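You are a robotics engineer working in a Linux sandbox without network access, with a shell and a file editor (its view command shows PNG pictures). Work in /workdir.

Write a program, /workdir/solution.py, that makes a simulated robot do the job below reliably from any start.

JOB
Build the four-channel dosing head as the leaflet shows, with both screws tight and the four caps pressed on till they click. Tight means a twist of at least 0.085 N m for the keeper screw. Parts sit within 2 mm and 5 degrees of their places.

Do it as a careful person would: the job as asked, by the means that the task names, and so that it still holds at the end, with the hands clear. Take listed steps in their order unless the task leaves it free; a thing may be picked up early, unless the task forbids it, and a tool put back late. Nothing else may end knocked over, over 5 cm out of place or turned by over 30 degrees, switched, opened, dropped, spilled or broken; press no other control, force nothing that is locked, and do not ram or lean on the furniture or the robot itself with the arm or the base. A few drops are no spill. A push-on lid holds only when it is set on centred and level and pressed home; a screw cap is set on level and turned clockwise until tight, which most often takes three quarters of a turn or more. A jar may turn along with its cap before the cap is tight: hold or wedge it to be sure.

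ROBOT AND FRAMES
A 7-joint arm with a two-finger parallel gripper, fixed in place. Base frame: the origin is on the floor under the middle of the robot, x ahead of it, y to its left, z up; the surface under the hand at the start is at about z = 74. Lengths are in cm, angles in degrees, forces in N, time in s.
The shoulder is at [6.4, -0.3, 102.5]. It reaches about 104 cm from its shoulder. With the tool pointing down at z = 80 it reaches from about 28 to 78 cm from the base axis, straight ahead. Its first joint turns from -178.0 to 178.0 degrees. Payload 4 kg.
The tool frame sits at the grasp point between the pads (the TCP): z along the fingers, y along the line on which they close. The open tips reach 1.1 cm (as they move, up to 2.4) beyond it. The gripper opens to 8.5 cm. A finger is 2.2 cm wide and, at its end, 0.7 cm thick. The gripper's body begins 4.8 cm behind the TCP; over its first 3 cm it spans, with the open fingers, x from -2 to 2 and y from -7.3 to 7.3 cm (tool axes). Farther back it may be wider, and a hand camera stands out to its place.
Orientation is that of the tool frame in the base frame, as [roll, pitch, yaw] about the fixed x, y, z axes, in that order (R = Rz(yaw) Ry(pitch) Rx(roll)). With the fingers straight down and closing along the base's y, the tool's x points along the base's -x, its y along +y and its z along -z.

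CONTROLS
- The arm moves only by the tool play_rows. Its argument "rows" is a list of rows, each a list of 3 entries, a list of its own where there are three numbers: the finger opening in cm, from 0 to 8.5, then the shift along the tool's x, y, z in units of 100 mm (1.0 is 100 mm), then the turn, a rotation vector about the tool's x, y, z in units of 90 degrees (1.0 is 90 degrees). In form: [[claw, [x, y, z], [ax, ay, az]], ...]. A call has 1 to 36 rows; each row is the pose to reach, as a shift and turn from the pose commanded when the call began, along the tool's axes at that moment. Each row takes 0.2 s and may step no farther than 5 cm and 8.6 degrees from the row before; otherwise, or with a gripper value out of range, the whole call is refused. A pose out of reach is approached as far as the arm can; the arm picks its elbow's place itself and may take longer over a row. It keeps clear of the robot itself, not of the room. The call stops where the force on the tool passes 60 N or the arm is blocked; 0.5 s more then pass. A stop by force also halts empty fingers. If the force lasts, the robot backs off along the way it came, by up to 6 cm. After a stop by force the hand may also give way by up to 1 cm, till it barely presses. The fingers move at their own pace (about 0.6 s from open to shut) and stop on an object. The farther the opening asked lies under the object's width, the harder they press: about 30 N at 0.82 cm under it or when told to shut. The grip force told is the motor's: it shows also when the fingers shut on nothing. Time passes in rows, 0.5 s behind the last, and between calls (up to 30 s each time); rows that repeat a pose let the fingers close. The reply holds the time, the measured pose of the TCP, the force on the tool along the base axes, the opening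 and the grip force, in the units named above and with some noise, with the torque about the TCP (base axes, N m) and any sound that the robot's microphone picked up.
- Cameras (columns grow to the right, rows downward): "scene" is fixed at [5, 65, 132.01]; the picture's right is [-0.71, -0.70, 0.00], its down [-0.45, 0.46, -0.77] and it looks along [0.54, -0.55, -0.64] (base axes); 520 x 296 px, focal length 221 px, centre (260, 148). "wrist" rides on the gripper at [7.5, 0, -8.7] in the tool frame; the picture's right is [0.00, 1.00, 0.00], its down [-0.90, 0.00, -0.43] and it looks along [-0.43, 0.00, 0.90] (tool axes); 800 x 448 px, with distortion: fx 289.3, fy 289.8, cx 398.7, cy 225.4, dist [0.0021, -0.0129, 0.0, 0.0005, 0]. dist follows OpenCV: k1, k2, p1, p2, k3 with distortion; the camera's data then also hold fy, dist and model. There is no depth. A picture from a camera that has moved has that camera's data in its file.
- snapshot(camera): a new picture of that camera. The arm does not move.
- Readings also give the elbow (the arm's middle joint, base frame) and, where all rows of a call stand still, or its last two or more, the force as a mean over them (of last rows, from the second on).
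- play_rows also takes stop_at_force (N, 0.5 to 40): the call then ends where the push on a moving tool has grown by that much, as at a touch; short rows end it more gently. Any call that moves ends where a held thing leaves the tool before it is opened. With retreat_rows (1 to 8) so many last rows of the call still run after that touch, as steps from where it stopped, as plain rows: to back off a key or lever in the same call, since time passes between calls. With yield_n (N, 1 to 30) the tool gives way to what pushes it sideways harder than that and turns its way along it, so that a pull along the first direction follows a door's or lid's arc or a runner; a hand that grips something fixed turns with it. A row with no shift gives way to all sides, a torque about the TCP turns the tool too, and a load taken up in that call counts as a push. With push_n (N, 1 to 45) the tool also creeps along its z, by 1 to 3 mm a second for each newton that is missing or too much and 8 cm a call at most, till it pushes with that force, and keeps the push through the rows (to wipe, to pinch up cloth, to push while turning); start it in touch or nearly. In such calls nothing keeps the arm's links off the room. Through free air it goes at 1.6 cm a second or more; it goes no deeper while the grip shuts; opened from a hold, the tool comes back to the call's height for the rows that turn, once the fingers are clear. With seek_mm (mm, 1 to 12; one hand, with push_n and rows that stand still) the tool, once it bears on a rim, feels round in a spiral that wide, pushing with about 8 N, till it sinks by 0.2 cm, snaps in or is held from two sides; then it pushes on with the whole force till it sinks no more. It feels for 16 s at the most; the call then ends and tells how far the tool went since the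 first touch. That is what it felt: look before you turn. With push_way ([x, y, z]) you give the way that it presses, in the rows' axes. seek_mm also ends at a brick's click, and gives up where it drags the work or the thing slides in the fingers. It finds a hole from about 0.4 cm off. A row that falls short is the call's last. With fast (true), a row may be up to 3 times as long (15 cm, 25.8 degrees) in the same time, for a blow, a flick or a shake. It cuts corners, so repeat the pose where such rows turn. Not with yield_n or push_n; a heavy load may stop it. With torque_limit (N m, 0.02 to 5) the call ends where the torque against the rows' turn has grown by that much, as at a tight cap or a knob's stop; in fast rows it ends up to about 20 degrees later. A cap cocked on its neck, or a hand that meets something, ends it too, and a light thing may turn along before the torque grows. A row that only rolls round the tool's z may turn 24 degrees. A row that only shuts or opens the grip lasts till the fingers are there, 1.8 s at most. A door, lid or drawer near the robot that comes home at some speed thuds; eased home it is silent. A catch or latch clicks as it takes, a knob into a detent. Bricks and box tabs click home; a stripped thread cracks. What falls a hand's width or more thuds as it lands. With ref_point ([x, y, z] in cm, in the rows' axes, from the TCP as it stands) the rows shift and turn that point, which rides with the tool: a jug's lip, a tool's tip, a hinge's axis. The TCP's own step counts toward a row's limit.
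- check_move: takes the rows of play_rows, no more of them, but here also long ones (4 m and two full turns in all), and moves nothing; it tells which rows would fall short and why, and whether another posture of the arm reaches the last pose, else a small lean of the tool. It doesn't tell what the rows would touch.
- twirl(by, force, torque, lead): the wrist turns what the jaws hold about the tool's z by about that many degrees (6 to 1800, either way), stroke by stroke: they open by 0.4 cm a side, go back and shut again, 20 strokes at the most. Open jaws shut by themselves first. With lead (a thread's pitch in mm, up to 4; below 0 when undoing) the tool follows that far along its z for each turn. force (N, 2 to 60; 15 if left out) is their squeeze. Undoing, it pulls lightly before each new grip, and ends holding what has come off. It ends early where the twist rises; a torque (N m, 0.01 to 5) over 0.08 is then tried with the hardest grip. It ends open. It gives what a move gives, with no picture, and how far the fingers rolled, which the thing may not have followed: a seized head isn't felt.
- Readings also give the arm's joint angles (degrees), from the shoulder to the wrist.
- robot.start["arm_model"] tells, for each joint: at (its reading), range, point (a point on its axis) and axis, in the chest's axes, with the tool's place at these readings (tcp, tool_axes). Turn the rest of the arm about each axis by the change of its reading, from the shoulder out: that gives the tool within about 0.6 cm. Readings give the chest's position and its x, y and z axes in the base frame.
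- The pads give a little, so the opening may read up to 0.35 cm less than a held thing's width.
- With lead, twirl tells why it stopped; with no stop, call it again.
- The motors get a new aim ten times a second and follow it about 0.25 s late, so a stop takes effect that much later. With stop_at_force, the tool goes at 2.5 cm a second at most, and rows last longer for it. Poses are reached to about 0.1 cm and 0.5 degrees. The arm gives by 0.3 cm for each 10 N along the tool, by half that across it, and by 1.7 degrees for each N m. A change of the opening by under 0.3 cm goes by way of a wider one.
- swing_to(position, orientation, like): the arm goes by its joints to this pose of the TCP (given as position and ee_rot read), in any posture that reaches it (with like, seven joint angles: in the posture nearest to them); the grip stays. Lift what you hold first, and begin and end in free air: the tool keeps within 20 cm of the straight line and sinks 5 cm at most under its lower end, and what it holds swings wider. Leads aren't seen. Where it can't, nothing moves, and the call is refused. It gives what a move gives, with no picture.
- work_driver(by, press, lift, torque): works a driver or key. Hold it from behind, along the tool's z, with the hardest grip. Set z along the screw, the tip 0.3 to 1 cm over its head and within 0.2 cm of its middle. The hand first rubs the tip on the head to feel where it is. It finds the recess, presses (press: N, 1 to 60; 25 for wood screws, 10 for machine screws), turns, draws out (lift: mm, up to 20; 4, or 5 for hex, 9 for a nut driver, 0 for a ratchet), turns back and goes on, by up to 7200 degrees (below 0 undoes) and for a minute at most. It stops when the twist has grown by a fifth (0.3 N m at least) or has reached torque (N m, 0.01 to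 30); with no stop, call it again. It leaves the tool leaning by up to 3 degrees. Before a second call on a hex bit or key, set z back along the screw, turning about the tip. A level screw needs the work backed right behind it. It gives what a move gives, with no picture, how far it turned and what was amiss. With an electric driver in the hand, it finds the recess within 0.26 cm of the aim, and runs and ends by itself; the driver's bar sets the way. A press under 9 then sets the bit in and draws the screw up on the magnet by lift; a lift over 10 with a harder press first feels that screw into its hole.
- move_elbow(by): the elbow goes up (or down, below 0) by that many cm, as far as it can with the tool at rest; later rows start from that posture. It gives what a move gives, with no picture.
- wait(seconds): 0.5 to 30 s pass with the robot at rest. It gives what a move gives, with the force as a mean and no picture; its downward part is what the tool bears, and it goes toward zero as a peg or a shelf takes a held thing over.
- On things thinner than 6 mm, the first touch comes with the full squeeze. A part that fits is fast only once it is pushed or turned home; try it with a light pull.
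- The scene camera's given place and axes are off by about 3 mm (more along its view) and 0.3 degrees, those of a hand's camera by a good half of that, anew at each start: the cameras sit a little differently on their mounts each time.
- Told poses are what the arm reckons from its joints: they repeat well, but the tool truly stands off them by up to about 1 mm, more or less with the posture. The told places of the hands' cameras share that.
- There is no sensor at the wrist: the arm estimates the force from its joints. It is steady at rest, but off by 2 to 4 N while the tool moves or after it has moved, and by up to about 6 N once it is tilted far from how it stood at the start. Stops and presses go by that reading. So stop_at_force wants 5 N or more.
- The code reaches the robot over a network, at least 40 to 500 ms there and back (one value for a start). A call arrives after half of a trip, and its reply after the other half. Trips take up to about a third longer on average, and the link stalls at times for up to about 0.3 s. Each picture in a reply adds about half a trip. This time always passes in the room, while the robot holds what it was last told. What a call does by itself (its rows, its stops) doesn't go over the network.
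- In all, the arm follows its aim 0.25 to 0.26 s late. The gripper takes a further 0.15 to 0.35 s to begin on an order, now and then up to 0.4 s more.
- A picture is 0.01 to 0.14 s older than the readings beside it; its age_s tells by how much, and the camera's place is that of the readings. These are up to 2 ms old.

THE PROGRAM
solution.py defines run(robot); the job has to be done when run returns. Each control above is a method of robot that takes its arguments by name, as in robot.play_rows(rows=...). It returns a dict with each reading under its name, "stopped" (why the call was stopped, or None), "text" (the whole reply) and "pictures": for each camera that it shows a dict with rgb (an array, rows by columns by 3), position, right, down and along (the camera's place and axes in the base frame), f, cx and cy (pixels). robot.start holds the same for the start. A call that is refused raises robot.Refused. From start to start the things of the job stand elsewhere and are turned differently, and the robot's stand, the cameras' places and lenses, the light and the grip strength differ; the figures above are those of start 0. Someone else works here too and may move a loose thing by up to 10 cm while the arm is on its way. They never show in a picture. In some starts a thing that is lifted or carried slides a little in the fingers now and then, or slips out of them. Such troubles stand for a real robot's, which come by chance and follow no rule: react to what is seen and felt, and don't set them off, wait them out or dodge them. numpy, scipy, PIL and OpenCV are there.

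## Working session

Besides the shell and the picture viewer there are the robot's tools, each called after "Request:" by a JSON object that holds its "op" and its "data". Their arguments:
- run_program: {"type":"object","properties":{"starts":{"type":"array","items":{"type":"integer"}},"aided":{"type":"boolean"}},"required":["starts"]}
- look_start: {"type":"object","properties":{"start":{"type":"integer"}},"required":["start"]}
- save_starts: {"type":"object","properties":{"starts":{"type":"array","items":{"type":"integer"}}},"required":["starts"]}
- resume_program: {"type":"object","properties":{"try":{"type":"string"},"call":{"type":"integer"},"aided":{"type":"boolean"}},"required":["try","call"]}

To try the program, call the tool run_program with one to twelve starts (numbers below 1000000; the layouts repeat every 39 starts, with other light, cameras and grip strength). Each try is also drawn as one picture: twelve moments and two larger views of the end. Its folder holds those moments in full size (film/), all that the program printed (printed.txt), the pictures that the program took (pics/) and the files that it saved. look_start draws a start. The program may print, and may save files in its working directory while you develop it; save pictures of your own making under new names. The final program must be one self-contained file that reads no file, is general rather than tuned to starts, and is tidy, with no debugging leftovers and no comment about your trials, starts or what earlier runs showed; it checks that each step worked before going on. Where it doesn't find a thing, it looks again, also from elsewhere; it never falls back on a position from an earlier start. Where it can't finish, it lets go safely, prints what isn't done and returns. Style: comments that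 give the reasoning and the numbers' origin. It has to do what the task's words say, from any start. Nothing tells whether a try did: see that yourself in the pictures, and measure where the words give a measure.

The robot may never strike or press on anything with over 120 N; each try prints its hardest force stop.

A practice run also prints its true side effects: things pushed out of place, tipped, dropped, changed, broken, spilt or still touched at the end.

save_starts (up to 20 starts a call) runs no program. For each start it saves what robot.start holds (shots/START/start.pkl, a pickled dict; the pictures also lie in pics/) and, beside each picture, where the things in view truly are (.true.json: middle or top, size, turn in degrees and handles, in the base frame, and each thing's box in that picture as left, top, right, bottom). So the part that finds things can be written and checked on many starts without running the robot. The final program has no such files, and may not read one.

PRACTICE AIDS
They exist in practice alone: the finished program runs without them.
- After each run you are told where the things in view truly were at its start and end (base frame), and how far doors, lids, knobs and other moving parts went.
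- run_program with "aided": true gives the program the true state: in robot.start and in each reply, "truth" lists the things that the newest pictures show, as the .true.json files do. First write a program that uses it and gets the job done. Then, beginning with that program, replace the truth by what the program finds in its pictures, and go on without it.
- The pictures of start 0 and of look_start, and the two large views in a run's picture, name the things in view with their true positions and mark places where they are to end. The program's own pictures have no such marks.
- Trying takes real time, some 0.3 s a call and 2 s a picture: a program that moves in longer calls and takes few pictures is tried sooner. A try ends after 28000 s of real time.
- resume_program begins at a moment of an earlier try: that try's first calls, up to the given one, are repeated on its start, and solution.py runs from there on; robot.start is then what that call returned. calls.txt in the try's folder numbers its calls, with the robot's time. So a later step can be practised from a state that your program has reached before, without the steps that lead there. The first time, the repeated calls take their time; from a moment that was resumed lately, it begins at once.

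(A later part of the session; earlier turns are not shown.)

```bash
cd /workdir; ls; ls src dev runs; wc -l src/*.py dev/*.py; cat src/a_geom.py src/b_view.py
```

```text
dev
pics
runs
shots
solution.py
src
start0
v
dev:
arm0.py
cal.py
crop.py
e1.py
e10.py
e2.py
e3.py
e4.py
e5.py
e6.py
e7.py
e8.py
e9.py
explib.py
fs.py
last.sh
lib.py
mk.py
show.py
spy.py
st0.py
t1.py
t2.py
t3.py
t4.py
t5.py
t6.py
t7.py

runs:
002_start1
004_start0
005_start0
006_start0
007_start0
007_start23
008_start0
009_start0
010_start0
011_start0
012_start0
013_start0
014_start0
015_start0
016_start0
016_start1
016_start2
016_start3
016_start4
016_start5
017_start1
017_start11
017_start14
017_start17
017_start2
017_start20
017_start23
017_start28
017_start3
017_start33
017_start5
017_start9
018_start1
018_start2
019_start11
019_start14
019_start17
019_start20
019_start23
019_start3
019_start5
019_start9

src:
a_geom.py
b_view.py
c_fit.py
d_hand.py
e_stand.py
f_chart.py
g_parts.py
h_job.py
i_build.py
   99 src/a_geom.py
  162 src/b_view.py
  161 src/c_fit.py
  178 src/d_hand.py
   31 src/e_stand.py
  113 src/f_chart.py
  138 src/g_parts.py
  240 src/h_job.py
  161 src/i_build.py
   65 dev/arm0.py
   19 dev/cal.py
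   15 dev/crop.py
   20 dev/e1.py
   34 dev/e10.py
   19 dev/e2.py
   26 dev/e3.py
   28 dev/e4.py
   22 dev/e5.py
   16 dev/e6.py
   18 dev/e7.py
   20 dev/e8.py
   49 dev/e9.py
   47 dev/explib.py
   17 dev/fs.py
   16 dev/lib.py
    7 dev/mk.py
   23 dev/show.py
   37 dev/spy.py
    6 dev/st0.py
   25 dev/t1.py
   18 dev/t2.py
   13 dev/t3.py
   20 dev/t4.py
    7 dev/t5.py
    9 dev/t6.py
    8 dev/t7.py
 1887 total
import itertools

import cv2
import numpy as np
from scipy import ndimage
from scipy.optimize import least_squares
from scipy.spatial.transform import Rotation

# ---------------------------------------------------------------- geometry
UP = np.array([0.0, 0.0, 1.0])
FLIP = np.diag([1.0, -1.0, -1.0])   # tool pointing down, its x along the base's x


def vec(*v):
    return np.array(v, float)


def norm(v):
    return float(np.linalg.norm(v))


def unit(v):
    return np.asarray(v, float) / norm(v)


def wrap(angle):
    return (angle + 180.0) % 360.0 - 180.0


def turn(rotvec):
    """Rotation matrix of a rotation vector in degrees."""
    return Rotation.from_rotvec(rotvec, degrees=True).as_matrix()


def rotvec(R):
    return Rotation.from_matrix(R).as_rotvec(degrees=True)


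def spin(yaw):
    return turn([0.0, 0.0, yaw])


def heading(v):
    return float(np.degrees(np.arctan2(v[1], v[0])))


def flat(yaw):
    """Level unit vector with this heading."""
    return vec(np.cos(np.radians(yaw)), np.sin(np.radians(yaw)), 0.0)


def at_height(p, z):
    return vec(p[0], p[1], z)


def shortest_turn(a, b):
    """The smallest rotation that takes direction a to direction b."""
    axis = np.cross(a, b)
    if norm(axis) < 1e-9:
        return np.eye(3)
    return turn(unit(axis) * np.degrees(np.arctan2(norm(axis), np.dot(a, b))))


def tool_down(yaw, pitch=0.0):
    """Fingers down and closing level, the camera's side toward yaw, the tips leaning that way by pitch."""
    return spin(yaw) @ FLIP @ turn([0.0, pitch, 0.0])


def yaw_and_lean(R):
    """Split a tool orientation into a lean (level rotation vector) applied after a plain tool_down(yaw)."""
    lean = shortest_turn(-UP, R[:, 2])
    return heading((lean.T @ R)[:, 0]), rotvec(lean)


class Frame:
    """A rigid pose: place p, axes R."""

    def __init__(self, p, R=None):
        self.p = np.array(p, float)
        self.R = np.eye(3) if R is None else np.array(R, float)

    def __matmul__(self, other):
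        return Frame(self.p + self.R @ other.p, self.R @ other.R)

    def inverse(self):
        return Frame(-self.R.T @ self.p, self.R.T)

    def world(self, local):
        return np.asarray(local, float) @ self.R.T + self.p

    def local(self, world):
        return (np.asarray(world, float) - self.p) @ self.R

    def shifted(self, by):
        return Frame(self.p + by, self.R)

    @property
    def yaw(self):
        return heading(self.R[:, 0])


# ---------------------------------------------------------------- colours
WOOD = vec(170, 132, 90)   # pictures are balanced so that the bench shows this colour


def balanced(rgb):
    """Take out the colour cast and the exposure, going by the wooden bench."""
    red, green, blue = rgb[::4, ::4].reshape(-1, 3).T
    brown = (red > 1.1 * green) & (red < 1.6 * green) & (green > 1.15 * blue) & (green < 1.9 * blue) & (red > 60)
    if brown.sum() < 300:
        return rgb
    return rgb * (WOOD / np.median([red[brown], green[brown], blue[brown]], axis=1)).astype(np.float32)


def ramp(x, zero, one):
    return np.clip((x - zero) / (one - zero), 0, 1)


def materials(rgb):
    """How far each pixel is of each material, 0 to 1. Colour ratios hold in the shade too; wood has
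    log(red / green) = 0.25 and log(green / blue) = 0.38, and the limits lie between it and the paints."""
    red, green, blue = np.moveaxis(np.log(np.maximum(rgb, 0) + 8), -1, 0)
    rg, gb, warmth = red - green, green - blue, red - blue
    plain = ramp(warmth, 0.48, 0.28) * ramp(warmth, -0.5, -0.3) * ramp(np.abs(rg), 0.35, 0.25)
    return {"wood": ramp(warmth, 0.34, 0.44) * ramp(rg, 0.52, 0.42) * ramp(gb, 0.7, 0.6) * ramp(rgb[..., 0], 45, 65),
            "yellow": ramp(gb, 0.55, 0.75) * ramp(rg, 0.55, 0.45) * ramp(rg, -0.1, 0.0) * ramp(rgb[..., 0], 50, 70),
            "blue": ramp(warmth, -0.35, -0.6) * ramp(gb, 0.0, -0.15),
            "red": ramp(rg, 0.48, 0.62) * ramp(gb, 0.5, 0.35) * ramp(rgb[..., 0], 50, 70),
            "green": ramp(rg, -0.15, -0.35) * ramp(gb, 0.05, 0.2),
            "black": np.maximum(plain * ramp(rgb[..., 0], 125, 100), ramp(rgb.max(-1), 60, 45)),
            "steel": plain}


# Tints: measures of a colour that are high on a part and low beside it, for finding its edges.
def bright(c):
    return c[..., 2]


def dull(c):
    return -c[..., 0]


def unwooden(c):
    """Steel, grey or white against wood; a ratio, so that the edges of shadows do not show."""
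    return 100 * (c[..., 2] + 15) / (np.maximum(c[..., 0], 0) + 15)


def greyness(c):
    """The bar's grey top against wood, shadow and black alike."""
    return 2 * c[..., 2] - c[..., 0]


def blueness(c):
    return c[..., 2] - c[..., 0]


def yellowness(c):
    return c[..., 1] - 1.45 * c[..., 2]


def redness(c):
    return c[..., 0] - 1.6 * c[..., 1]


def greenness(c):
    return c[..., 1] - c[..., 0]


# ---------------------------------------------------------------- pictures
class View:
    """One picture with its camera; fix is the correction of the told camera pose."""

    def __init__(self, picture, fix=None):
        self.rgb = balanced(np.asarray(picture["rgb"], np.float32))
        axes = np.array([picture["right"], picture["down"], picture["along"]], float).T
        self.told = Frame(picture["position"], Rotation.from_matrix(axes).as_matrix())
        self.cam = self.told @ fix if fix else self.told
        self.focal = vec(picture["f"], picture.get("fy", picture["f"]))
        self.centre = vec(picture["cx"], picture["cy"])
        self.dist = np.array(picture.get("dist", np.zeros(5)), float)
        self.free = np.pad(np.ones(np.array(self.rgb.shape[:2]) - 4, np.uint8), 2)   # 0 where the room is hidden

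    def hide(self, solids):
        """Leave out what convex solids (corner points in the base frame) cover."""
        for corners in solids:
            hull = cv2.convexHull(np.rint(self.pixel(corners)).astype(np.int32))
            cv2.fillConvexPoly(self.free, hull, 0)
            cv2.polylines(self.free, [hull], True, 0, 2)

    def pixel(self, points, cam=None):
        q = (cam or self.cam).local(points)
        depth = np.maximum(q[..., 2], 1e-3)
        # Far outside the picture the distortion polynomial folds back; clipping keeps such points outside.
        x, y = np.clip(q[..., 0] / depth, -1.7, 1.7), np.clip(q[..., 1] / depth, -1.1, 1.1)
        k1, k2, p1, p2, k3 = self.dist
        r2 = x * x + y * y
        gain = 1 + r2 * (k1 + r2 * (k2 + r2 * k3))
        bent = np.stack([x * gain + 2 * p1 * x * y + p2 * (r2 + 2 * x * x),
                         y * gain + p1 * (r2 + 2 * y * y) + 2 * p2 * x * y], -1)
        return bent * self.focal + self.centre

    def ray(self, uv):
        K = np.array([[self.focal[0], 0, self.centre[0]], [0, self.focal[1], self.centre[1]], [0, 0, 1]])
        uv = np.asarray(uv, float)
        xy = cv2.undistortPoints(uv.reshape(-1, 1, 2), K, self.dist).reshape(-1, 2)
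        return (np.c_[xy, np.ones(len(xy))] @ self.cam.R.T).reshape(uv.shape[:-1] + (3,))

    def on_level(self, uv, z):
        d = self.ray(uv)
        return self.cam.p + d * ((z - self.cam.p[2]) / d[..., 2:])

    @staticmethod
    def lookup(image, uv, mode):
        grid = (uv if uv.ndim == 3 else uv.reshape(1, -1, 2)).astype(np.float32)
        out = cv2.remap(image, grid, None, mode, borderMode=cv2.BORDER_CONSTANT, borderValue=0)
        return out.reshape(uv.shape[:-1] + image.shape[2:])

    def colour_at(self, uv):
        return self.lookup(self.rgb, uv, cv2.INTER_CUBIC)

    def free_at(self, uv):
        return self.lookup(self.free, uv, cv2.INTER_NEAREST) > 0

    def colour(self, points):
        return self.colour_at(self.pixel(points))

    def sees(self, points):
        return self.free_at(self.pixel(points))

    def scale(self, point):
        """Pixels per cm at a point."""
        return self.focal[0] / self.cam.local(point)[2]


class Map:
    """A picture redrawn on a plane (a Frame's x-y plane), so that sizes can be given in cm."""

    def __init__(self, view, plane, half_x, half_y, res):
        self.plane, self.res, self.half = plane, res, vec(half_x, half_y)
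        cols, rows = np.meshgrid(np.arange(int(2 * half_x * res) + 1), np.arange(int(2 * half_y * res) + 1))
        self.points = self.world(np.stack([cols, rows], -1))
        self.rgb = np.clip(view.colour(self.points), 0, 255)
        self.seen = view.sees(self.points)
        self.grey = self.rgb.mean(2)

    def world(self, col_row):
        xy = np.asarray(col_row, float) / self.res - self.half
        return self.plane.world(np.concatenate([xy, np.zeros(xy.shape[:-1] + (1,))], -1))

    def ring_mean(self, image, inner, outer):
        n = int(np.ceil(outer * self.res))
        r = np.hypot(*np.mgrid[-n:n + 1, -n:n + 1]) / self.res
        kernel = ((r >= inner) & (r <= outer)).astype(np.float32)
        return cv2.filter2D(image.astype(np.float32), -1, kernel / kernel.sum())

    def peaks(self, score, least, apart, most=60):
        """Local maxima of a score image, best first, as (score, world point)."""
        top = ndimage.maximum_filter(score, size=int(2 * apart * self.res) | 1)
        rows, cols = np.nonzero((score >= top) & (score > least))
        order = np.argsort(-score[rows, cols])[:most]
        return [(float(score[rows[i], cols[i]]), self.points[rows[i], cols[i]]) for i in order]
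```

```bash
cd /workdir; cat src/c_fit.py src/d_hand.py
```

```text
# ---------------------------------------------------------------- fitting outlines to pictures
class Outline:
    """Points on a part's edges, in its own frame: rows of place, outward way and the edge's own way."""

    def __init__(self, rows):
        self.rows = np.array(rows, float).reshape(-1, 3, 3)
        self.points, self.normals, self.tangents = self.rows.transpose(1, 0, 2)

    def __add__(self, other):
        return Outline(np.r_[self.rows, other.rows])

    def only(self, keep):
        return Outline(self.rows[keep])


def rim(radius, z=0.0, x=0.0, hole=False, n=24):
    ways = [flat(a) for a in np.arange(n) * 360.0 / n]
    return Outline([[w * radius + [x, 0, z], -w if hole else w, np.cross(UP, w)] for w in ways])


def holes(xs, radius, z=0.0, n=24):
    return Outline([rim(radius, z, x, True, n).rows for x in xs])


def openings(view, frame, xs, radius, thickness):
    """The arcs of a plate's upper and lower hole rims between which a view sees through it."""
    eye, seen = frame.local(view.cam.p), Outline([])
    for x, (z, other) in itertools.product(xs, ((0, -thickness), (-thickness, 0))):
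        ring = rim(radius, z, x, hole=True)
        through = ring.points + (ring.points - eye) * (other - z) / (z - eye[2])
        seen += ring.only(np.hypot(through[:, 0] - x, through[:, 1]) < radius - 0.02)
    return seen


def rectangle(length, width, z=0.0, corner=0.45, step=0.3):
    rows = []
    for side in (-1, 1):
        for x in np.linspace(-length / 2 + corner, length / 2 - corner, int(length / step)):
            rows.append([[x, side * width / 2, z], [0, side, 0], [1, 0, 0]])
        for y in np.linspace(-width / 2 + corner, width / 2 - corner, int(2 * width / step)):
            rows.append([[side * length / 2, y, z], [side, 0, 0], [0, 1, 0]])
    return Outline(rows)


def drum(radius, low, high, x=0.0):
    """Corner points of an upright cylinder."""
    return np.r_[rim(radius, low, x, n=36).points, rim(radius, high, x, n=36).points]


def block(length, width, low, high, corner=0.0, edge=0.0):
    """Corner points of a box; its upright edges are rounded by corner, the level ones by edge."""
    points = []
    for bend in np.radians([0, 30, 60, 90] if edge else [0]):
        inset, drop = edge * (1 - np.cos(bend)), edge * (1 - np.sin(bend))
        for angle in np.arange(7.5, 360, 15.0):
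            way = flat(angle)
            p = np.sign(way) * [length / 2 - corner, width / 2 - corner, 0] + way * (corner - inset)
            points += [p + UP * (low + drop), p + UP * (high - drop)]
    return np.array(points)


def silhouette(view, frame, solids, hidden_by=(), spacing=2.0):
    """The outer outline that convex solids (corner points in a frame) show, a point every few pixels."""
    eye = frame.local(view.cam.p)
    shown = [view.pixel(frame.world(s)).astype(np.float32) for s in list(solids) + list(hidden_by)]
    hulls = [cv2.convexHull(uv, returnPoints=False)[:, 0] for uv in shown]
    rows = []
    for i, solid in enumerate(solids):
        ring = np.r_[hulls[i], hulls[i][0]]
        run = np.r_[0, np.cumsum(np.linalg.norm(np.diff(shown[i][ring], axis=0), axis=1))]
        marks = np.arange(spacing / 2, run[-1], max(spacing, run[-1] / 160))
        k = np.searchsorted(run, marks) - 1
        first, tangents = solid[ring[k]], solid[ring[k + 1]] - solid[ring[k]]
        points = first + tangents * ((marks - run[k]) / (run[k + 1] - run[k]))[:, None]
        tangents /= np.linalg.norm(tangents, axis=1, keepdims=True)
        normals = np.cross(tangents, points - eye)
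        normals /= np.linalg.norm(normals, axis=1, keepdims=True)
        normals *= np.sign((normals * (points - solid.mean(0))).sum(1))[:, None]
        others = [shown[j][hull] for j, hull in enumerate(hulls) if j != i]
        rows += [row for row, uv in zip(zip(points, normals, tangents), view.pixel(frame.world(points)))
                 if all(cv2.pointPolygonTest(other, tuple(uv), True) < -1 for other in others)]
    return Outline(rows)


def trace(view, frame, outline, tint, reach):
    """Find each outline point's edge within reach (cm): where tint(colour) falls fastest going outward.

    Returns which points are in clear view, which have an edge, those edges' pixels and their outward normals."""
    points = frame.world(outline.points)
    uv = view.pixel(points)
    along = view.pixel(points + 0.01 * outline.tangents @ frame.R.T) - uv
    across = along[:, ::-1] * [1, -1] / np.maximum(np.linalg.norm(along, axis=1, keepdims=True), 1e-9)
    across *= np.sign(((view.pixel(points + 0.01 * outline.normals @ frame.R.T) - uv) * across).sum(1))[:, None]
    step = 0.35   # pixels
    n = int(reach * view.scale(points.mean(0)) / step) + 5
    line = uv[:, None] + across[:, None] * (np.arange(-n, n + 1) * step)[:, None]
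    fall = -ndimage.gaussian_filter1d(tint(view.colour_at(line)), 1.5, axis=1, order=1, mode="nearest")
    fall *= ndimage.minimum_filter1d(view.free_at(line), 5, axis=1)
    best = fall[:, 4:-4].argmax(1) + 4
    before, peak, after = (fall[np.arange(len(best)), best + k] for k in (-1, 0, 1))
    shift = np.clip((before - after) / np.minimum(2 * (before - 2 * peak + after), -1e-6), -1, 1)
    # A fall of one grey level a step is a contrast of about seven levels, well over the pictures' grain.
    clear = view.free_at(line[:, n - 4:n + 5]).all(1)
    found = clear & (peak > 1.0) & (peak >= before) & (peak >= after)
    edge = uv + across * ((best - n + shift) * step)[:, None]
    return clear, found, edge[found], across[found]


def moved(frame, x):
    """A frame shifted by x[:3] (cm) and turned by x[3:6] (degrees), in its own axes."""
    return frame @ Frame(x[:3], turn(x[3:6]))


def fit(views, frame, shape, slack, reaches=(0.4, 0.2, 0.1), mount_slack=(0,) * 6):
    """Move a frame till a part's edges lie on those in the pictures.

    shape(view, frame) lists (outline, tint) pairs. slack is how far each of the frame's six freedoms is
    expected to be off (0 holds it); with mount_slack the views' cameras are corrected too.
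    Returns the frame and the share of visible edge points that agree with it."""
    cams = [view.cam for view in views]
    # Blur shifts an edge toward its dark side by a part of a pixel, so each outline may swell a little.
    slack = np.r_[slack, mount_slack, [0.3] * len(shape(views[0], frame))]
    free = np.nonzero(slack)[0]
    x = np.zeros(len(slack))
    for reach in reaches:
        now = moved(frame, x)
        sets, visible = [], 0
        for view, cam in zip(views, cams):
            for k, (outline, tint) in enumerate(shape(view, now)):
                if len(outline.rows):
                    clear, found, uv, across = trace(view, now, outline, tint, reach)
                    sets.append((view, cam, k, outline.points[found], uv, across))
                    visible += clear.sum()
        if sum(len(s[3]) for s in sets) < 8:
            return frame, 0.0

        def misses(y):
            x[free] = y * slack[free]
            pose, mount = moved(frame, x), Frame(x[6:9], turn(x[9:12]))
            return np.concatenate([((v.pixel(pose.world(p), cam @ mount) - uv) * n).sum(1) + x[12 + k]
                                   for v, cam, k, p, uv, n in sets])

        y = x[free] / slack[free]
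        for soft in (reach * views[0].scale(frame.p) / 3, 0.4):
            y = robust_solve(misses, y, max(soft, 0.4))
        agree = (np.abs(misses(y)) < 0.8).sum() / visible
        for view, cam in zip(views, cams):
            view.cam = moved(cam, x[6:12])
    return moved(frame, x), float(agree)


def robust_solve(misses, y, soft, rounds=5):
    """Gauss-Newton on pixel misses with Cauchy weights; y is in units of its expected size."""
    for _ in range(rounds):
        r = misses(y)
        J = np.array([misses(y + 1e-3 * e) - r for e in np.eye(len(y))]).T / 1e-3
        w = 1 / (1 + (r / soft) ** 2)
        y = y - np.linalg.solve(J.T @ (J * w[:, None]) + np.eye(len(y)), J.T @ (w * r) + y)
    return y


# ---------------------------------------------------------------- the arm and its hand
CAMERA = vec(7.5, 0.0, -8.7)              # its place in the tool frame
UPPER_ARM, FOREARM, WRIST = 42.1, 31.4, 31.0   # from the arm model: shoulder-elbow, elbow-wrist, wrist-TCP
WIDE_OPEN = 8.5


class Trouble(Exception):
    """A step went wrong in a way that another attempt may put right."""


class Slipped(Trouble):
    """The held part has left the fingers."""


def tip_reach(gap):
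    """How far the fingertips stand beyond the TCP: they swing on links, from 2.4 cm shut to 1.1 cm open."""
    return np.sqrt(5.7 ** 2 - (gap / 2 - 0.6) ** 2) - 3.3


def hand_solids(gap):
    """Convex solids (corner points in the tool frame) round the fingers and the palm, as the camera shows them."""
    y, z = gap / 2, tip_reach(gap)
    profiles = [(1.1, [(y, z), (y + 0.7, z), (y + 0.7, z - 3.8), (y, z - 3.8)]),
                (1.0, [(y + 0.6, z - 0.9), (y + 1.25, z - 0.9), (y + 1.3, z - 4.0), (y + 0.6, z - 4.0)]),
                (1.3, [(y + 0.1, z - 3.6), (y + 1.5, z - 3.4), (y + 3.6, z - 4.1), (7.6, -6.5), (0.9, -6.5)]),
                (2.0, [(0.0, -4.8), (y / 2 + 5.2, -4.8), (7.3, -7.8), (0.0, -7.8)])]
    return [np.array([[x, side * y, z] for x in (-half, half) for y, z in profile])
            for half, profile in profiles for side in (-1, 1)]


def hand_points(gap):
    """Points all over the hand (tool frame), for checking its clearance: fingers first, then the body."""
    def filled(corners):
        return np.r_[corners, [(a + b) / 2 for a, b in itertools.combinations(corners, 2)]]

    solids = hand_solids(gap)
    camera = np.array(list(itertools.product((5.2, 9.8), (-2.3, 2.3), (-6.6, -11.0))))
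    module = np.array(list(itertools.product((4.5, 10.0), (-4.5, 4.5), (-13.0, -18.0))))
    wrist = np.concatenate([rim(4.6, z, n=12).points for z in range(-8, -36, -4)])
    return (np.concatenate([filled(s) for s in solids[:6]]),
            np.concatenate([filled(s) for s in solids[6:] + [camera, module]] + [wrist]))


def camera_at(eye, yaw, pitch=0.0):
    R = tool_down(yaw, pitch)
    return Frame(eye - R @ CAMERA, R)


def straight(start, goal, step):
    """Poses along a straight line, as far apart as rows may be (8.6 degrees) or step."""
    twist = rotvec(start.R.T @ goal.R)
    n = int(np.ceil(max(norm(goal.p - start.p) / step, norm(twist) / 7.5, 1)))
    return [Frame(start.p + (goal.p - start.p) * k / n, start.R @ turn(twist * k / n)) for k in range(1, n + 1)]


class Hand:
    def __init__(self, robot):
        self.robot, self.reply = robot, robot.start
        self.shoulder = robot.start["chest position"] + vec(robot.start["arm_model"]["point"][0][0], 0, 0)
        self.opening, self.holding = WIDE_OPEN, False
        self.fix = None   # how the camera truly sits on its mount

    @property
    def pose(self):
        return Frame(self.reply["position"], Rotation.from_euler("xyz", self.reply["ee_rot"], degrees=True).as_matrix())

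    @property
    def gap(self):
        return self.reply["finger_gap"]

    def call(self, control, **arguments):
        self.reply = getattr(self.robot, control)(**arguments)
        return self.reply["stopped"]

    def look(self):
        view = View(self.robot.snapshot(camera="wrist")["pictures"]["wrist"], self.fix)
        view.hide([self.pose.world(solid) for solid in hand_solids(self.gap)])
        return view

    def bearing(self, p):
        return heading(p - self.shoulder)

    def reaches(self, pose):
        """Whether the arm, elbow up, gets there with room to spare in the elbow and the two wrist joints."""
        wrist = pose.world([0, 0, -WRIST]) - self.shoulder
        span, out = norm(wrist), flat(heading(wrist))
        if not 28 < span < 71.5:
            return False
        dip = np.arccos((span ** 2 + FOREARM ** 2 - UPPER_ARM ** 2) / (2 * span * FOREARM))
        slope = np.arcsin(wrist[2] / span) - dip
        forearm = out * np.cos(slope) + UP * np.sin(slope)
        twist = wrap(yaw_and_lean(pose.R)[0] - heading(wrist))
        return forearm @ pose.R[:, 2] > np.cos(np.radians(108)) and abs(twist) < 160

    def within_reach(self, pose):
        """The pose, its fingers leaned outward (or inward) just as far as the arm needs to get there."""
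        axis = np.cross(flat(self.bearing(pose.p)), UP)
        leaned = (Frame(pose.p, turn(axis * lean * side) @ pose.R) for lean in range(0, 45, 4) for side in (1, -1))
        return next((q for q in leaned if self.reaches(q)), pose)

    def arc(self, start, goal):
        """Poses from start to goal round the shoulder, along which the wrist never rolls through its stop."""
        def polar(pose):
            yaw, lean = yaw_and_lean(pose.R)
            bearing = self.bearing(pose.p)
            return np.r_[norm((pose.p - self.shoulder)[:2]), bearing, pose.p[2], wrap(yaw - bearing), spin(-bearing) @ lean]

        def pose_at(c):
            return Frame(at_height(self.shoulder + c[0] * flat(c[1]), c[2]), turn(spin(c[1]) @ c[4:]) @ tool_down(c[1] + c[3]))

        a, b = polar(start), polar(goal)
        roll = self.reply["joint angles"][6]
        a[3] = roll + wrap(a[3] - roll)
        fine = [pose_at(a + (b - a) * f) for f in np.linspace(0, 1, 9)]
        rows = max(max(norm(q.p - p.p) / 3.5, norm(rotvec(p.R.T @ q.R)) / 7.5) for p, q in zip(fine, fine[1:]))
        return [pose_at(a + (b - a) * f) for f in np.linspace(0, 1, int(np.ceil(8 * rows)) + 2)[1:]]

    def play(self, poses, **options):
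        """Go through poses, one row each. Returns why the call was cut short, or None."""
        here = self.pose
        rows = [[self.opening, (here.local(q.p) / 10).tolist(), (rotvec(here.R.T @ q.R) / 90).tolist()] for q in poses]
        stopped = self.call("play_rows", rows=rows, **options)
        if self.holding and stopped and not options:
            self.call("wait", seconds=1.0)   # emptied fingers need a moment to shut
        if self.holding and self.gap < 0.3:
            self.holding = False
            raise Slipped("the part slipped out of the fingers")
        return stopped

    def follow(self, poses):
        """Go through free air."""
        for first in range(0, len(poses), 36):
            stopped = self.play(poses[first:first + 36])
            if stopped:
                raise Trouble("a move was cut short: " + stopped)

    def line(self, goal, step=2.5):
        self.follow(straight(self.pose, goal, step) + [goal])

    def rise(self, by, step=2.0):
        self.line(self.pose.shifted(UP * by), step)

    def feel(self, way, step, force):
        """Move by way till something pushes back with force; returns whether it did.

        A stop comes 0.25 s late and the arm gives 0.3 cm for 10 N, so each 0.1 cm of step adds 4 N."""
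        poses = straight(self.pose, self.pose.shifted(way), step)
        return any(self.play(poses[first:first + 36], stop_at_force=force) for first in range(0, len(poses), 36))

    def land(self, goal, point, tolerance=0.05):
        """Come down on a pose so that a point of the tool is within tolerance of its place, sideways.

        Friction in the joints leaves up to 1 mm, the same each time for the same approach; so it is repeated."""
        side = np.cross(UP, flat(self.bearing(goal.p)))
        aim, errors = goal, []
        for _ in range(3):
            self.follow(straight(self.pose, aim.shifted(UP + 0.25 * side), 2.0)
                        + [aim.shifted((UP + 0.25 * side) * f) for f in (1, 0.7, 0.4, 0.15, 0, 0)])
            error = goal.world(point) - self.pose.world(point)
            errors.append(error.round(2).tolist())  #dbg
            if norm(error[:2]) < tolerance:
                break
            aim = Frame(self.pose.p + 0.6 * error, self.pose.R)
        dbg("land", errors, rotvec(goal.R @ self.pose.R.T).round(1))  #dbg

    def straighten(self, goal):
        """Swing to a pose in the plain posture: elbow up, in the upright plane through the tool."""
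        bearing = self.bearing(goal.p)
        like = [bearing, 20, 0, 80, 0, 80, wrap(yaw_and_lean(goal.R)[0] - bearing)]
        angles = Rotation.from_matrix(goal.R).as_euler("xyz", degrees=True)
        self.call("swing_to", position=goal.p.tolist(), orientation=angles.tolist(), like=like)

    def grip(self, opening):
        self.opening, self.holding = opening, False
        self.play([self.pose] * 3)
        self.holding = opening == 0 and self.gap > 0.3
```

```bash
cd /workdir; cat src/e_stand.py src/f_chart.py src/g_parts.py
```

```text
# ---------------------------------------------------------------- the stand
# Sizes are in cm, measured on the parts. The stand's frame lies in the middle of its beam's top face, x along it.
BEAM_HEIGHT = 9.2                      # over the bench
CHANNELS = (-4.5, -1.5, 1.5, 4.5)
SCREW_HOLES = (-6.9, 6.9)
RODS = (-8.8, 8.8)
ROD_TOP = 6.4
NOMINAL_BENCH = 74.0                   # from the brief; the touch on the beam replaces it


def spot_stand(view):
    """Find the stand in one picture by its row of four dark holes in a bright beam. Returns (score, frame) or None."""
    level = NOMINAL_BENCH + BEAM_HEIGHT
    top = Map(view, Frame(view.on_level(view.centre - [0, 55], level)), 45, 45, 7)
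    inner, outer = top.ring_mean(top.grey, 0, 0.5), top.ring_mean(top.grey, 0.9, 1.35)
    spread = np.sqrt(np.maximum(top.ring_mean(top.grey ** 2, 0.9, 1.35) - outer ** 2, 0))
    darkness = (outer - inner - spread) / (outer + 10) * (top.ring_mean(top.seen, 0, 1.4) > 0.99)
    spots = [p for _, p in top.peaks(darkness, 0.12, 1.0)]
    found = []
    for a, b in itertools.combinations(spots, 2):
        if abs(norm(a - b) - 9) < 0.35 and all(min(norm(p - a - (b - a) * f) for p in spots) < 0.3 for f in (1 / 3, 2 / 3)):
            frame = Frame((a + b) / 2, spin(heading(b - a)))
            margins = view.colour(frame.world([[x, y, 0] for x in range(-8, 9) for y in (-1.25, 1.25)]))
            found.append((np.percentile(margins.min(1), 20), frame))
    return max((f for f in found if f[0] > 60), key=lambda f: f[0], default=None)


def bare_stand_shape(view, frame):
    return [(rectangle(20, 3.6), bright), (holes(CHANNELS, 0.7), bright)]


# ---------------------------------------------------------------- the survey of the bench
class Chart:
    """What many pictures agree on, in a grid of cells over the bench.

    A point of a part shows that part's material in every picture; a point in the air does so in a few at most."""
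    RES = 4                                   # cells a cm
    CORNER = vec(-50, -28)                    # in the bench frame, which lies under the stand's
    SIZE = vec(100, 68)
    LEVELS = np.arange(0.25, 11.5, 0.5)       # up to the driver's handle, the highest loose thing

    def __init__(self, views, bench):
        self.views, self.bench = views, bench
        self.x, self.y = np.meshgrid(*[c + np.arange(s * self.RES + 1) / self.RES for c, s in zip(self.CORNER, self.SIZE)])
        self.points = bench.world(np.dstack([self.x, self.y, 0 * self.x]))
        names = list(materials(views[0].rgb[:1]))
        weight = np.full((len(self.LEVELS),) + self.x.shape, 1e-3, np.float32)
        votes = np.zeros(weight.shape + (len(names),), np.float32)
        for view in views:
            shares = np.dstack(list(materials(view.rgb).values())).astype(np.float32)
            for k, z in enumerate(self.LEVELS):
                uv, rays = view.pixel(self.points + UP * z), self.points + UP * z - view.cam.p
                # Steep views count most: in them one thing seldom hides another.
                steep = (view.free_at(uv) * (rays[..., 2] ** 2 / (rays ** 2).sum(-1)) ** 2).astype(np.float32)
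                votes[k] += view.lookup(shares, uv, cv2.INTER_LINEAR) * steep[..., None]
                weight[k] += steep
        self.votes = {name: votes[..., i] / weight * (weight > 0.3) for i, name in enumerate(names)}
        self.bare = self.votes["wood"][0] > 0.3
        self._find_obstacles()

    def _disc(self, radius):
        n = int(radius * self.RES)
        return (np.hypot(*np.mgrid[-n:n + 1, -n:n + 1]) <= radius * self.RES).astype(np.uint8)

    def _wider_than(self, mask, width):
        return cv2.morphologyEx(mask.astype(np.uint8), cv2.MORPH_OPEN, self._disc(width / 2)) > 0

    def _find_obstacles(self):
        """Give each footprint a height by its width, and reckon every point's distance from the result."""
        covered = cv2.morphologyEx((~self.bare).astype(np.uint8), cv2.MORPH_CLOSE, self._disc(0.3)) > 0
        wide = self._wider_than(covered, 4.6)
        self.stand = (np.abs(self.x) < 10.6) & (np.abs(self.y) < 5.6)
        # Only the leaflet and the floor are wider than the stand's base, or run out of the chart.
        vast = self._wider_than(np.pad(covered, 14 * self.RES, constant_values=True), 13)
        vast = vast[14 * self.RES:-14 * self.RES, 14 * self.RES:-14 * self.RES]
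        vast = ndimage.binary_dilation(vast, iterations=3 * self.RES, mask=self._wider_than(covered, 2.0))
        self.open_bench = ~ndimage.binary_dilation(vast, iterations=3) & ~self.stand
        height = np.where(wide, 5.0, 2.2) * (covered & self.open_bench)   # holders; loose parts and their rests
        painted = sum(self.votes[name] for name in ("yellow", "blue", "green")) > 0.7
        tops = (painted * (self.LEVELS[:, None, None] + 1.0)).max(0) * self.open_bench
        height = np.maximum(height, tops)
        height[self.stand] = 1.3
        height[(np.abs(self.x) < 10.1) & (np.abs(self.y) < 1.9)] = BEAM_HEIGHT + ROD_TOP
        # The leaflet leans away from the robot at 60 degrees and is 27 cm high.
        leaflet = vast & (self.y > 5)
        self.height = np.maximum(height, leaflet * np.minimum(np.cumsum(leaflet, 0) / self.RES * 1.8 + 0.5, 27))
        air = np.arange(0.25, 32, 0.5)[:, None, None] > ndimage.maximum_filter(self.height, 2)[::2, ::2]
        self.distance = (ndimage.distance_transform_edt(air, sampling=0.5) - 0.25).astype(np.float32)

    def cell(self, points):
        """Row and column under points of the base frame."""
        col, row = np.moveaxis((self.bench.local(points)[..., :2] - self.CORNER) * self.RES, -1, 0)
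        return tuple(np.clip(np.rint(i), 0, n - 1).astype(int) for i, n in zip((row, col), self.x.shape))

    def clearance(self, points):
        q = (self.bench.local(points) - np.r_[self.CORNER, 0.25]) / 0.5
        return ndimage.map_coordinates(self.distance, q.T[::-1], order=1, mode="nearest")

    def _peaks(self, score, least):
        top = ndimage.maximum_filter(score, size=2 * self.RES + 1)
        rows, cols = np.nonzero((score >= top) & (score > least) & self.open_bench)
        return sorted(zip(rows, cols), key=lambda cell: -score[cell])

    def _mean(self, image, kernel):
        return cv2.filter2D(image, -1, (kernel / kernel.sum()).astype(np.float32))

    def blobs(self, material):
        """The middles of compact painted things, at any height."""
        smooth = ndimage.gaussian_filter(self.votes[material], (0.8, 1.4, 1.4))
        found = []
        for cell in self._peaks(smooth.max(0), 0.5):
            column = smooth[(slice(None),) + cell]
            core = np.maximum(column - 0.8 * column.max(), 0)
            found.append(self.points[cell] + UP * (core @ self.LEVELS / core.sum()))
        return found

    def spots(self, material, z, radius):
        """Small round things that stand by themselves, as (point at height z, how much black is at their foot)."""
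        votes = self.votes[material][int(z / 0.5)]
        around = self._disc(radius + 1.2).astype(int)
        core = self._disc(radius + 0.45)
        around -= np.pad(core, (len(around) - len(core)) // 2)
        score = ndimage.gaussian_filter(self._mean(votes, self._disc(radius - 0.15)) - 2 * self._mean(votes, around), 0.7)
        black = self._mean(self.votes["black"][1], self._disc(0.7))
        return [(self.points[cell] + UP * z, black[cell]) for cell in self._peaks(score, 0.3)]

    def slab(self, material, length, width, heights):
        """The best place for a box of one material with none of it round about, as (score, frame)."""
        n = int((length / 2 + 2) * self.RES)
        rows, cols = np.mgrid[-n:n + 1, -n:n + 1] / self.RES
        best = (0.0, None)
        for yaw in range(0, 180, 3):
            way = flat(yaw)
            out = np.maximum(np.abs(cols * way[0] + rows * way[1]) - length / 2, np.abs(rows * way[0] - cols * way[1]) - width / 2)
            inside, margin = out < 0, (out > 0) & (out < 1.2)
            kernel = (inside / inside.sum() - margin / margin.sum()).astype(np.float32)
            for z in heights:
                score = cv2.filter2D(self.votes[material][int(z / 0.5)], -1, kernel) * self.open_bench
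                cell = np.unravel_index(score.argmax(), score.shape)
                if score[cell] > best[0]:
                    best = (float(score[cell]), Frame(self.points[cell] + UP * z, self.bench.R @ spin(yaw)))
        return best


# ---------------------------------------------------------------- the parts
class Kind:
    """A kind of part. Its frame lies on top of the feature that is gripped, z up along the way it goes in.

    width    across the grip                      depth   how far down the fingertips go
    floor    how far down they may go at most     length  down to its lowest point
    rest     its height over the bench at first   seat    its height over the beam when it is home
    entry    the height over the beam at which its lowest point enters"""
    round = True
    solids, hiding = (), ()          # convex solids that make its outline, and those that hide some of it
    offsets = (0.0,)                 # places along its x where it may be gripped
    pitches = (0, 7, 14, 20, 26, 32)  # how far the hand may lean about the fingers' closing line
    slack = (0.6, 0.6, 0.1, 0, 0, 0)
    held_slack = (0.05, 0.03, 0.3, 0, 0, 0)

    def shape(self, view, frame):
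        return [(silhouette(view, frame, self.solids, self.hiding), self.tint)]

    def held_shape(self, view, frame):
        return self.shape(view, frame)

    def seated_shape(self, view, frame):
        return self.shape(view, frame)

    def standing(self, chart, points):
        return [Frame(at_height(p, chart.bench.p[2] + self.rest)) for p in points]


class Barrel(Kind):
    width, depth, floor, length, rest, seat, entry = 1.44, 1.2, 1.4, 7.7, 8.1, 1.7, 0.0
    solids = (drum(0.72, -1.4, 0), drum(0.9, -1.7, -1.4))
    hiding = (drum(0.65, -7.0, -1.7),)   # the clear tube

    def __init__(self, colour):
        self.colour, self.name = colour, colour + " barrel"
        self.tint = {"blue": blueness, "yellow": yellowness}[colour]

    def sightings(self, chart):
        # A barrel's neck is centred 7 cm over the bench, a plunger's collar 6 cm.
        return self.standing(chart, [p for p in chart.blobs(self.colour) if p[2] - chart.bench.p[2] > 6.5])


class Plunger(Kind):
    width, depth, floor, length, rest, seat, entry = 1.48, 1.1, 1.2, 6.4, 6.8, 2.9, 1.7
    solids = (drum(0.75, -1.2, 0),)
    held_slack = (0.05, 0.03, 0.3, 0.5, 1.5, 0)

    def __init__(self, colour):
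        self.colour, self.name = colour, colour + " plunger"
        self.tint = {"blue": blueness, "yellow": yellowness}[colour]
        self.piston = {"blue": 0.39, "yellow": 0.26}[colour]
        self.hiding = (drum(0.33, 0, 2.0), drum(self.piston, -6.4, -1.2))

    def held_shape(self, view, frame):
        piston = silhouette(view, frame, [drum(self.piston, -6.4, -5.8)], [drum(self.piston - 0.05, -5.8, 0)], 1.0)
        return self.shape(view, frame) + [(piston, bright)]

    def sightings(self, chart):
        return self.standing(chart, [p for p in chart.blobs(self.colour) if 4.5 < p[2] - chart.bench.p[2] <= 6.5])


class Screw(Kind):
    name = "screw"
    width, depth, floor, length, rest, seat, entry = 1.0, 0.75, 1.0, 2.1, 2.1, 2.0, 0.9
    solids = (drum(0.5, -0.5, 0), drum(0.3, -2.1, -0.5))

    def shape(self, view, frame):
        return [(rim(0.48, n=32), unwooden)]   # only the head's top: its sides mirror what is around

    def sightings(self, chart):
        return self.standing(chart, [p for p, black in chart.spots("steel", 1.8, 0.5) if black < 0.45])


class Cap(Kind):
    name = "cap"
    width, depth, floor, length, rest, seat, entry = 1.6, 1.05, 1.3, 1.5, 1.5, 5.4, 4.9
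    solids = (drum(0.8, -1.5, 0),)
    tint = staticmethod(dull)

    def sightings(self, chart):
        return self.standing(chart, [p for p, black in chart.spots("black", 1.0, 0.8) if black > 0.5])


class Slab(Kind):
    """A long part, gripped across its middle; it may lie aslant on something."""
    round = False
    offsets = (0.0, -1.5, 1.5, -3.0, 3.0)
    slack = (0.6, 0.6, 0.4, 5, 3, 3)
    held_slack = (0.3, 0.05, 0.3, 3, 3, 0.5)

    def sightings(self, chart):
        score, frame = chart.slab(self.material, self.span, self.width, self.levels)
        if score < 0.3:
            return []
        views = [v for v in chart.views if v.sees(frame.p) and unit(v.cam.p - frame.p)[2] > 0.75]
        frame = frame.shifted(UP * min(self.length, 2.2) / 2)
        return [fit(views, frame, self.shape, np.multiply(self.slack, 2), (1.0, 0.6, 0.3))[0]] if views else []


class Plate(Slab):
    name, material, span, levels = "keeper plate", "red", 15.8, (0.3, 0.8, 1.3, 1.8)
    width, depth, floor, length, seat, entry = 3.0, 0.5, 0.52, 0.6, 0.9, 1.7
    solids = (block(15.8, 3.0, -0.6, 0, 0.4),)

    def shape(self, view, frame):
        return [(silhouette(view, frame, self.solids), redness), (openings(view, frame, CHANNELS, 0.8, 0.6), redness)]

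    def seated_shape(self, view, frame):
        return self.shape(view, frame)[:1]


class Bar(Slab):
    name, material, span, levels = "drive bar", "black", 20.0, (0.7, 1.7)
    width, depth, floor, length, seat, entry = 2.4, 0.85, 0.92, 1.0, 3.9, ROD_TOP
    solids = (block(20, 2.4, -1.0, 0, 0.3),)

    def shape(self, view, frame):
        return [(rectangle(20, 2.4), greyness), (holes(CHANNELS, 0.4) + holes(RODS, 0.5), greyness)]

    def seated_shape(self, view, frame):
        return self.shape(view, frame)[:1]


class Driver(Slab):
    name, material, span, levels = "hex driver", "green", 6.0, (10.0,)
    width, depth, floor, length = 1.8, 2.2, 3.0, 10.78
    solids = (block(6, 1.8, -2.2, 0, 0.3, 0.3),)
    tint = staticmethod(greenness)
    offsets, pitches = (0.0,), (0,)
    slack = (0.6, 0.6, 0.1, 0, 0, 3)


BARRELS = {colour: Barrel(colour) for colour in ("blue", "yellow")}
PLUNGERS = {colour: Plunger(colour) for colour in ("blue", "yellow")}
PLATE, SCREW, DRIVER, BAR, CAP = Plate(), Screw(), Driver(), Bar(), Cap()
COLOURS = ("blue", "yellow", "yellow", "blue")   # the leaflet: wide syringes outside, narrow ones inside
```

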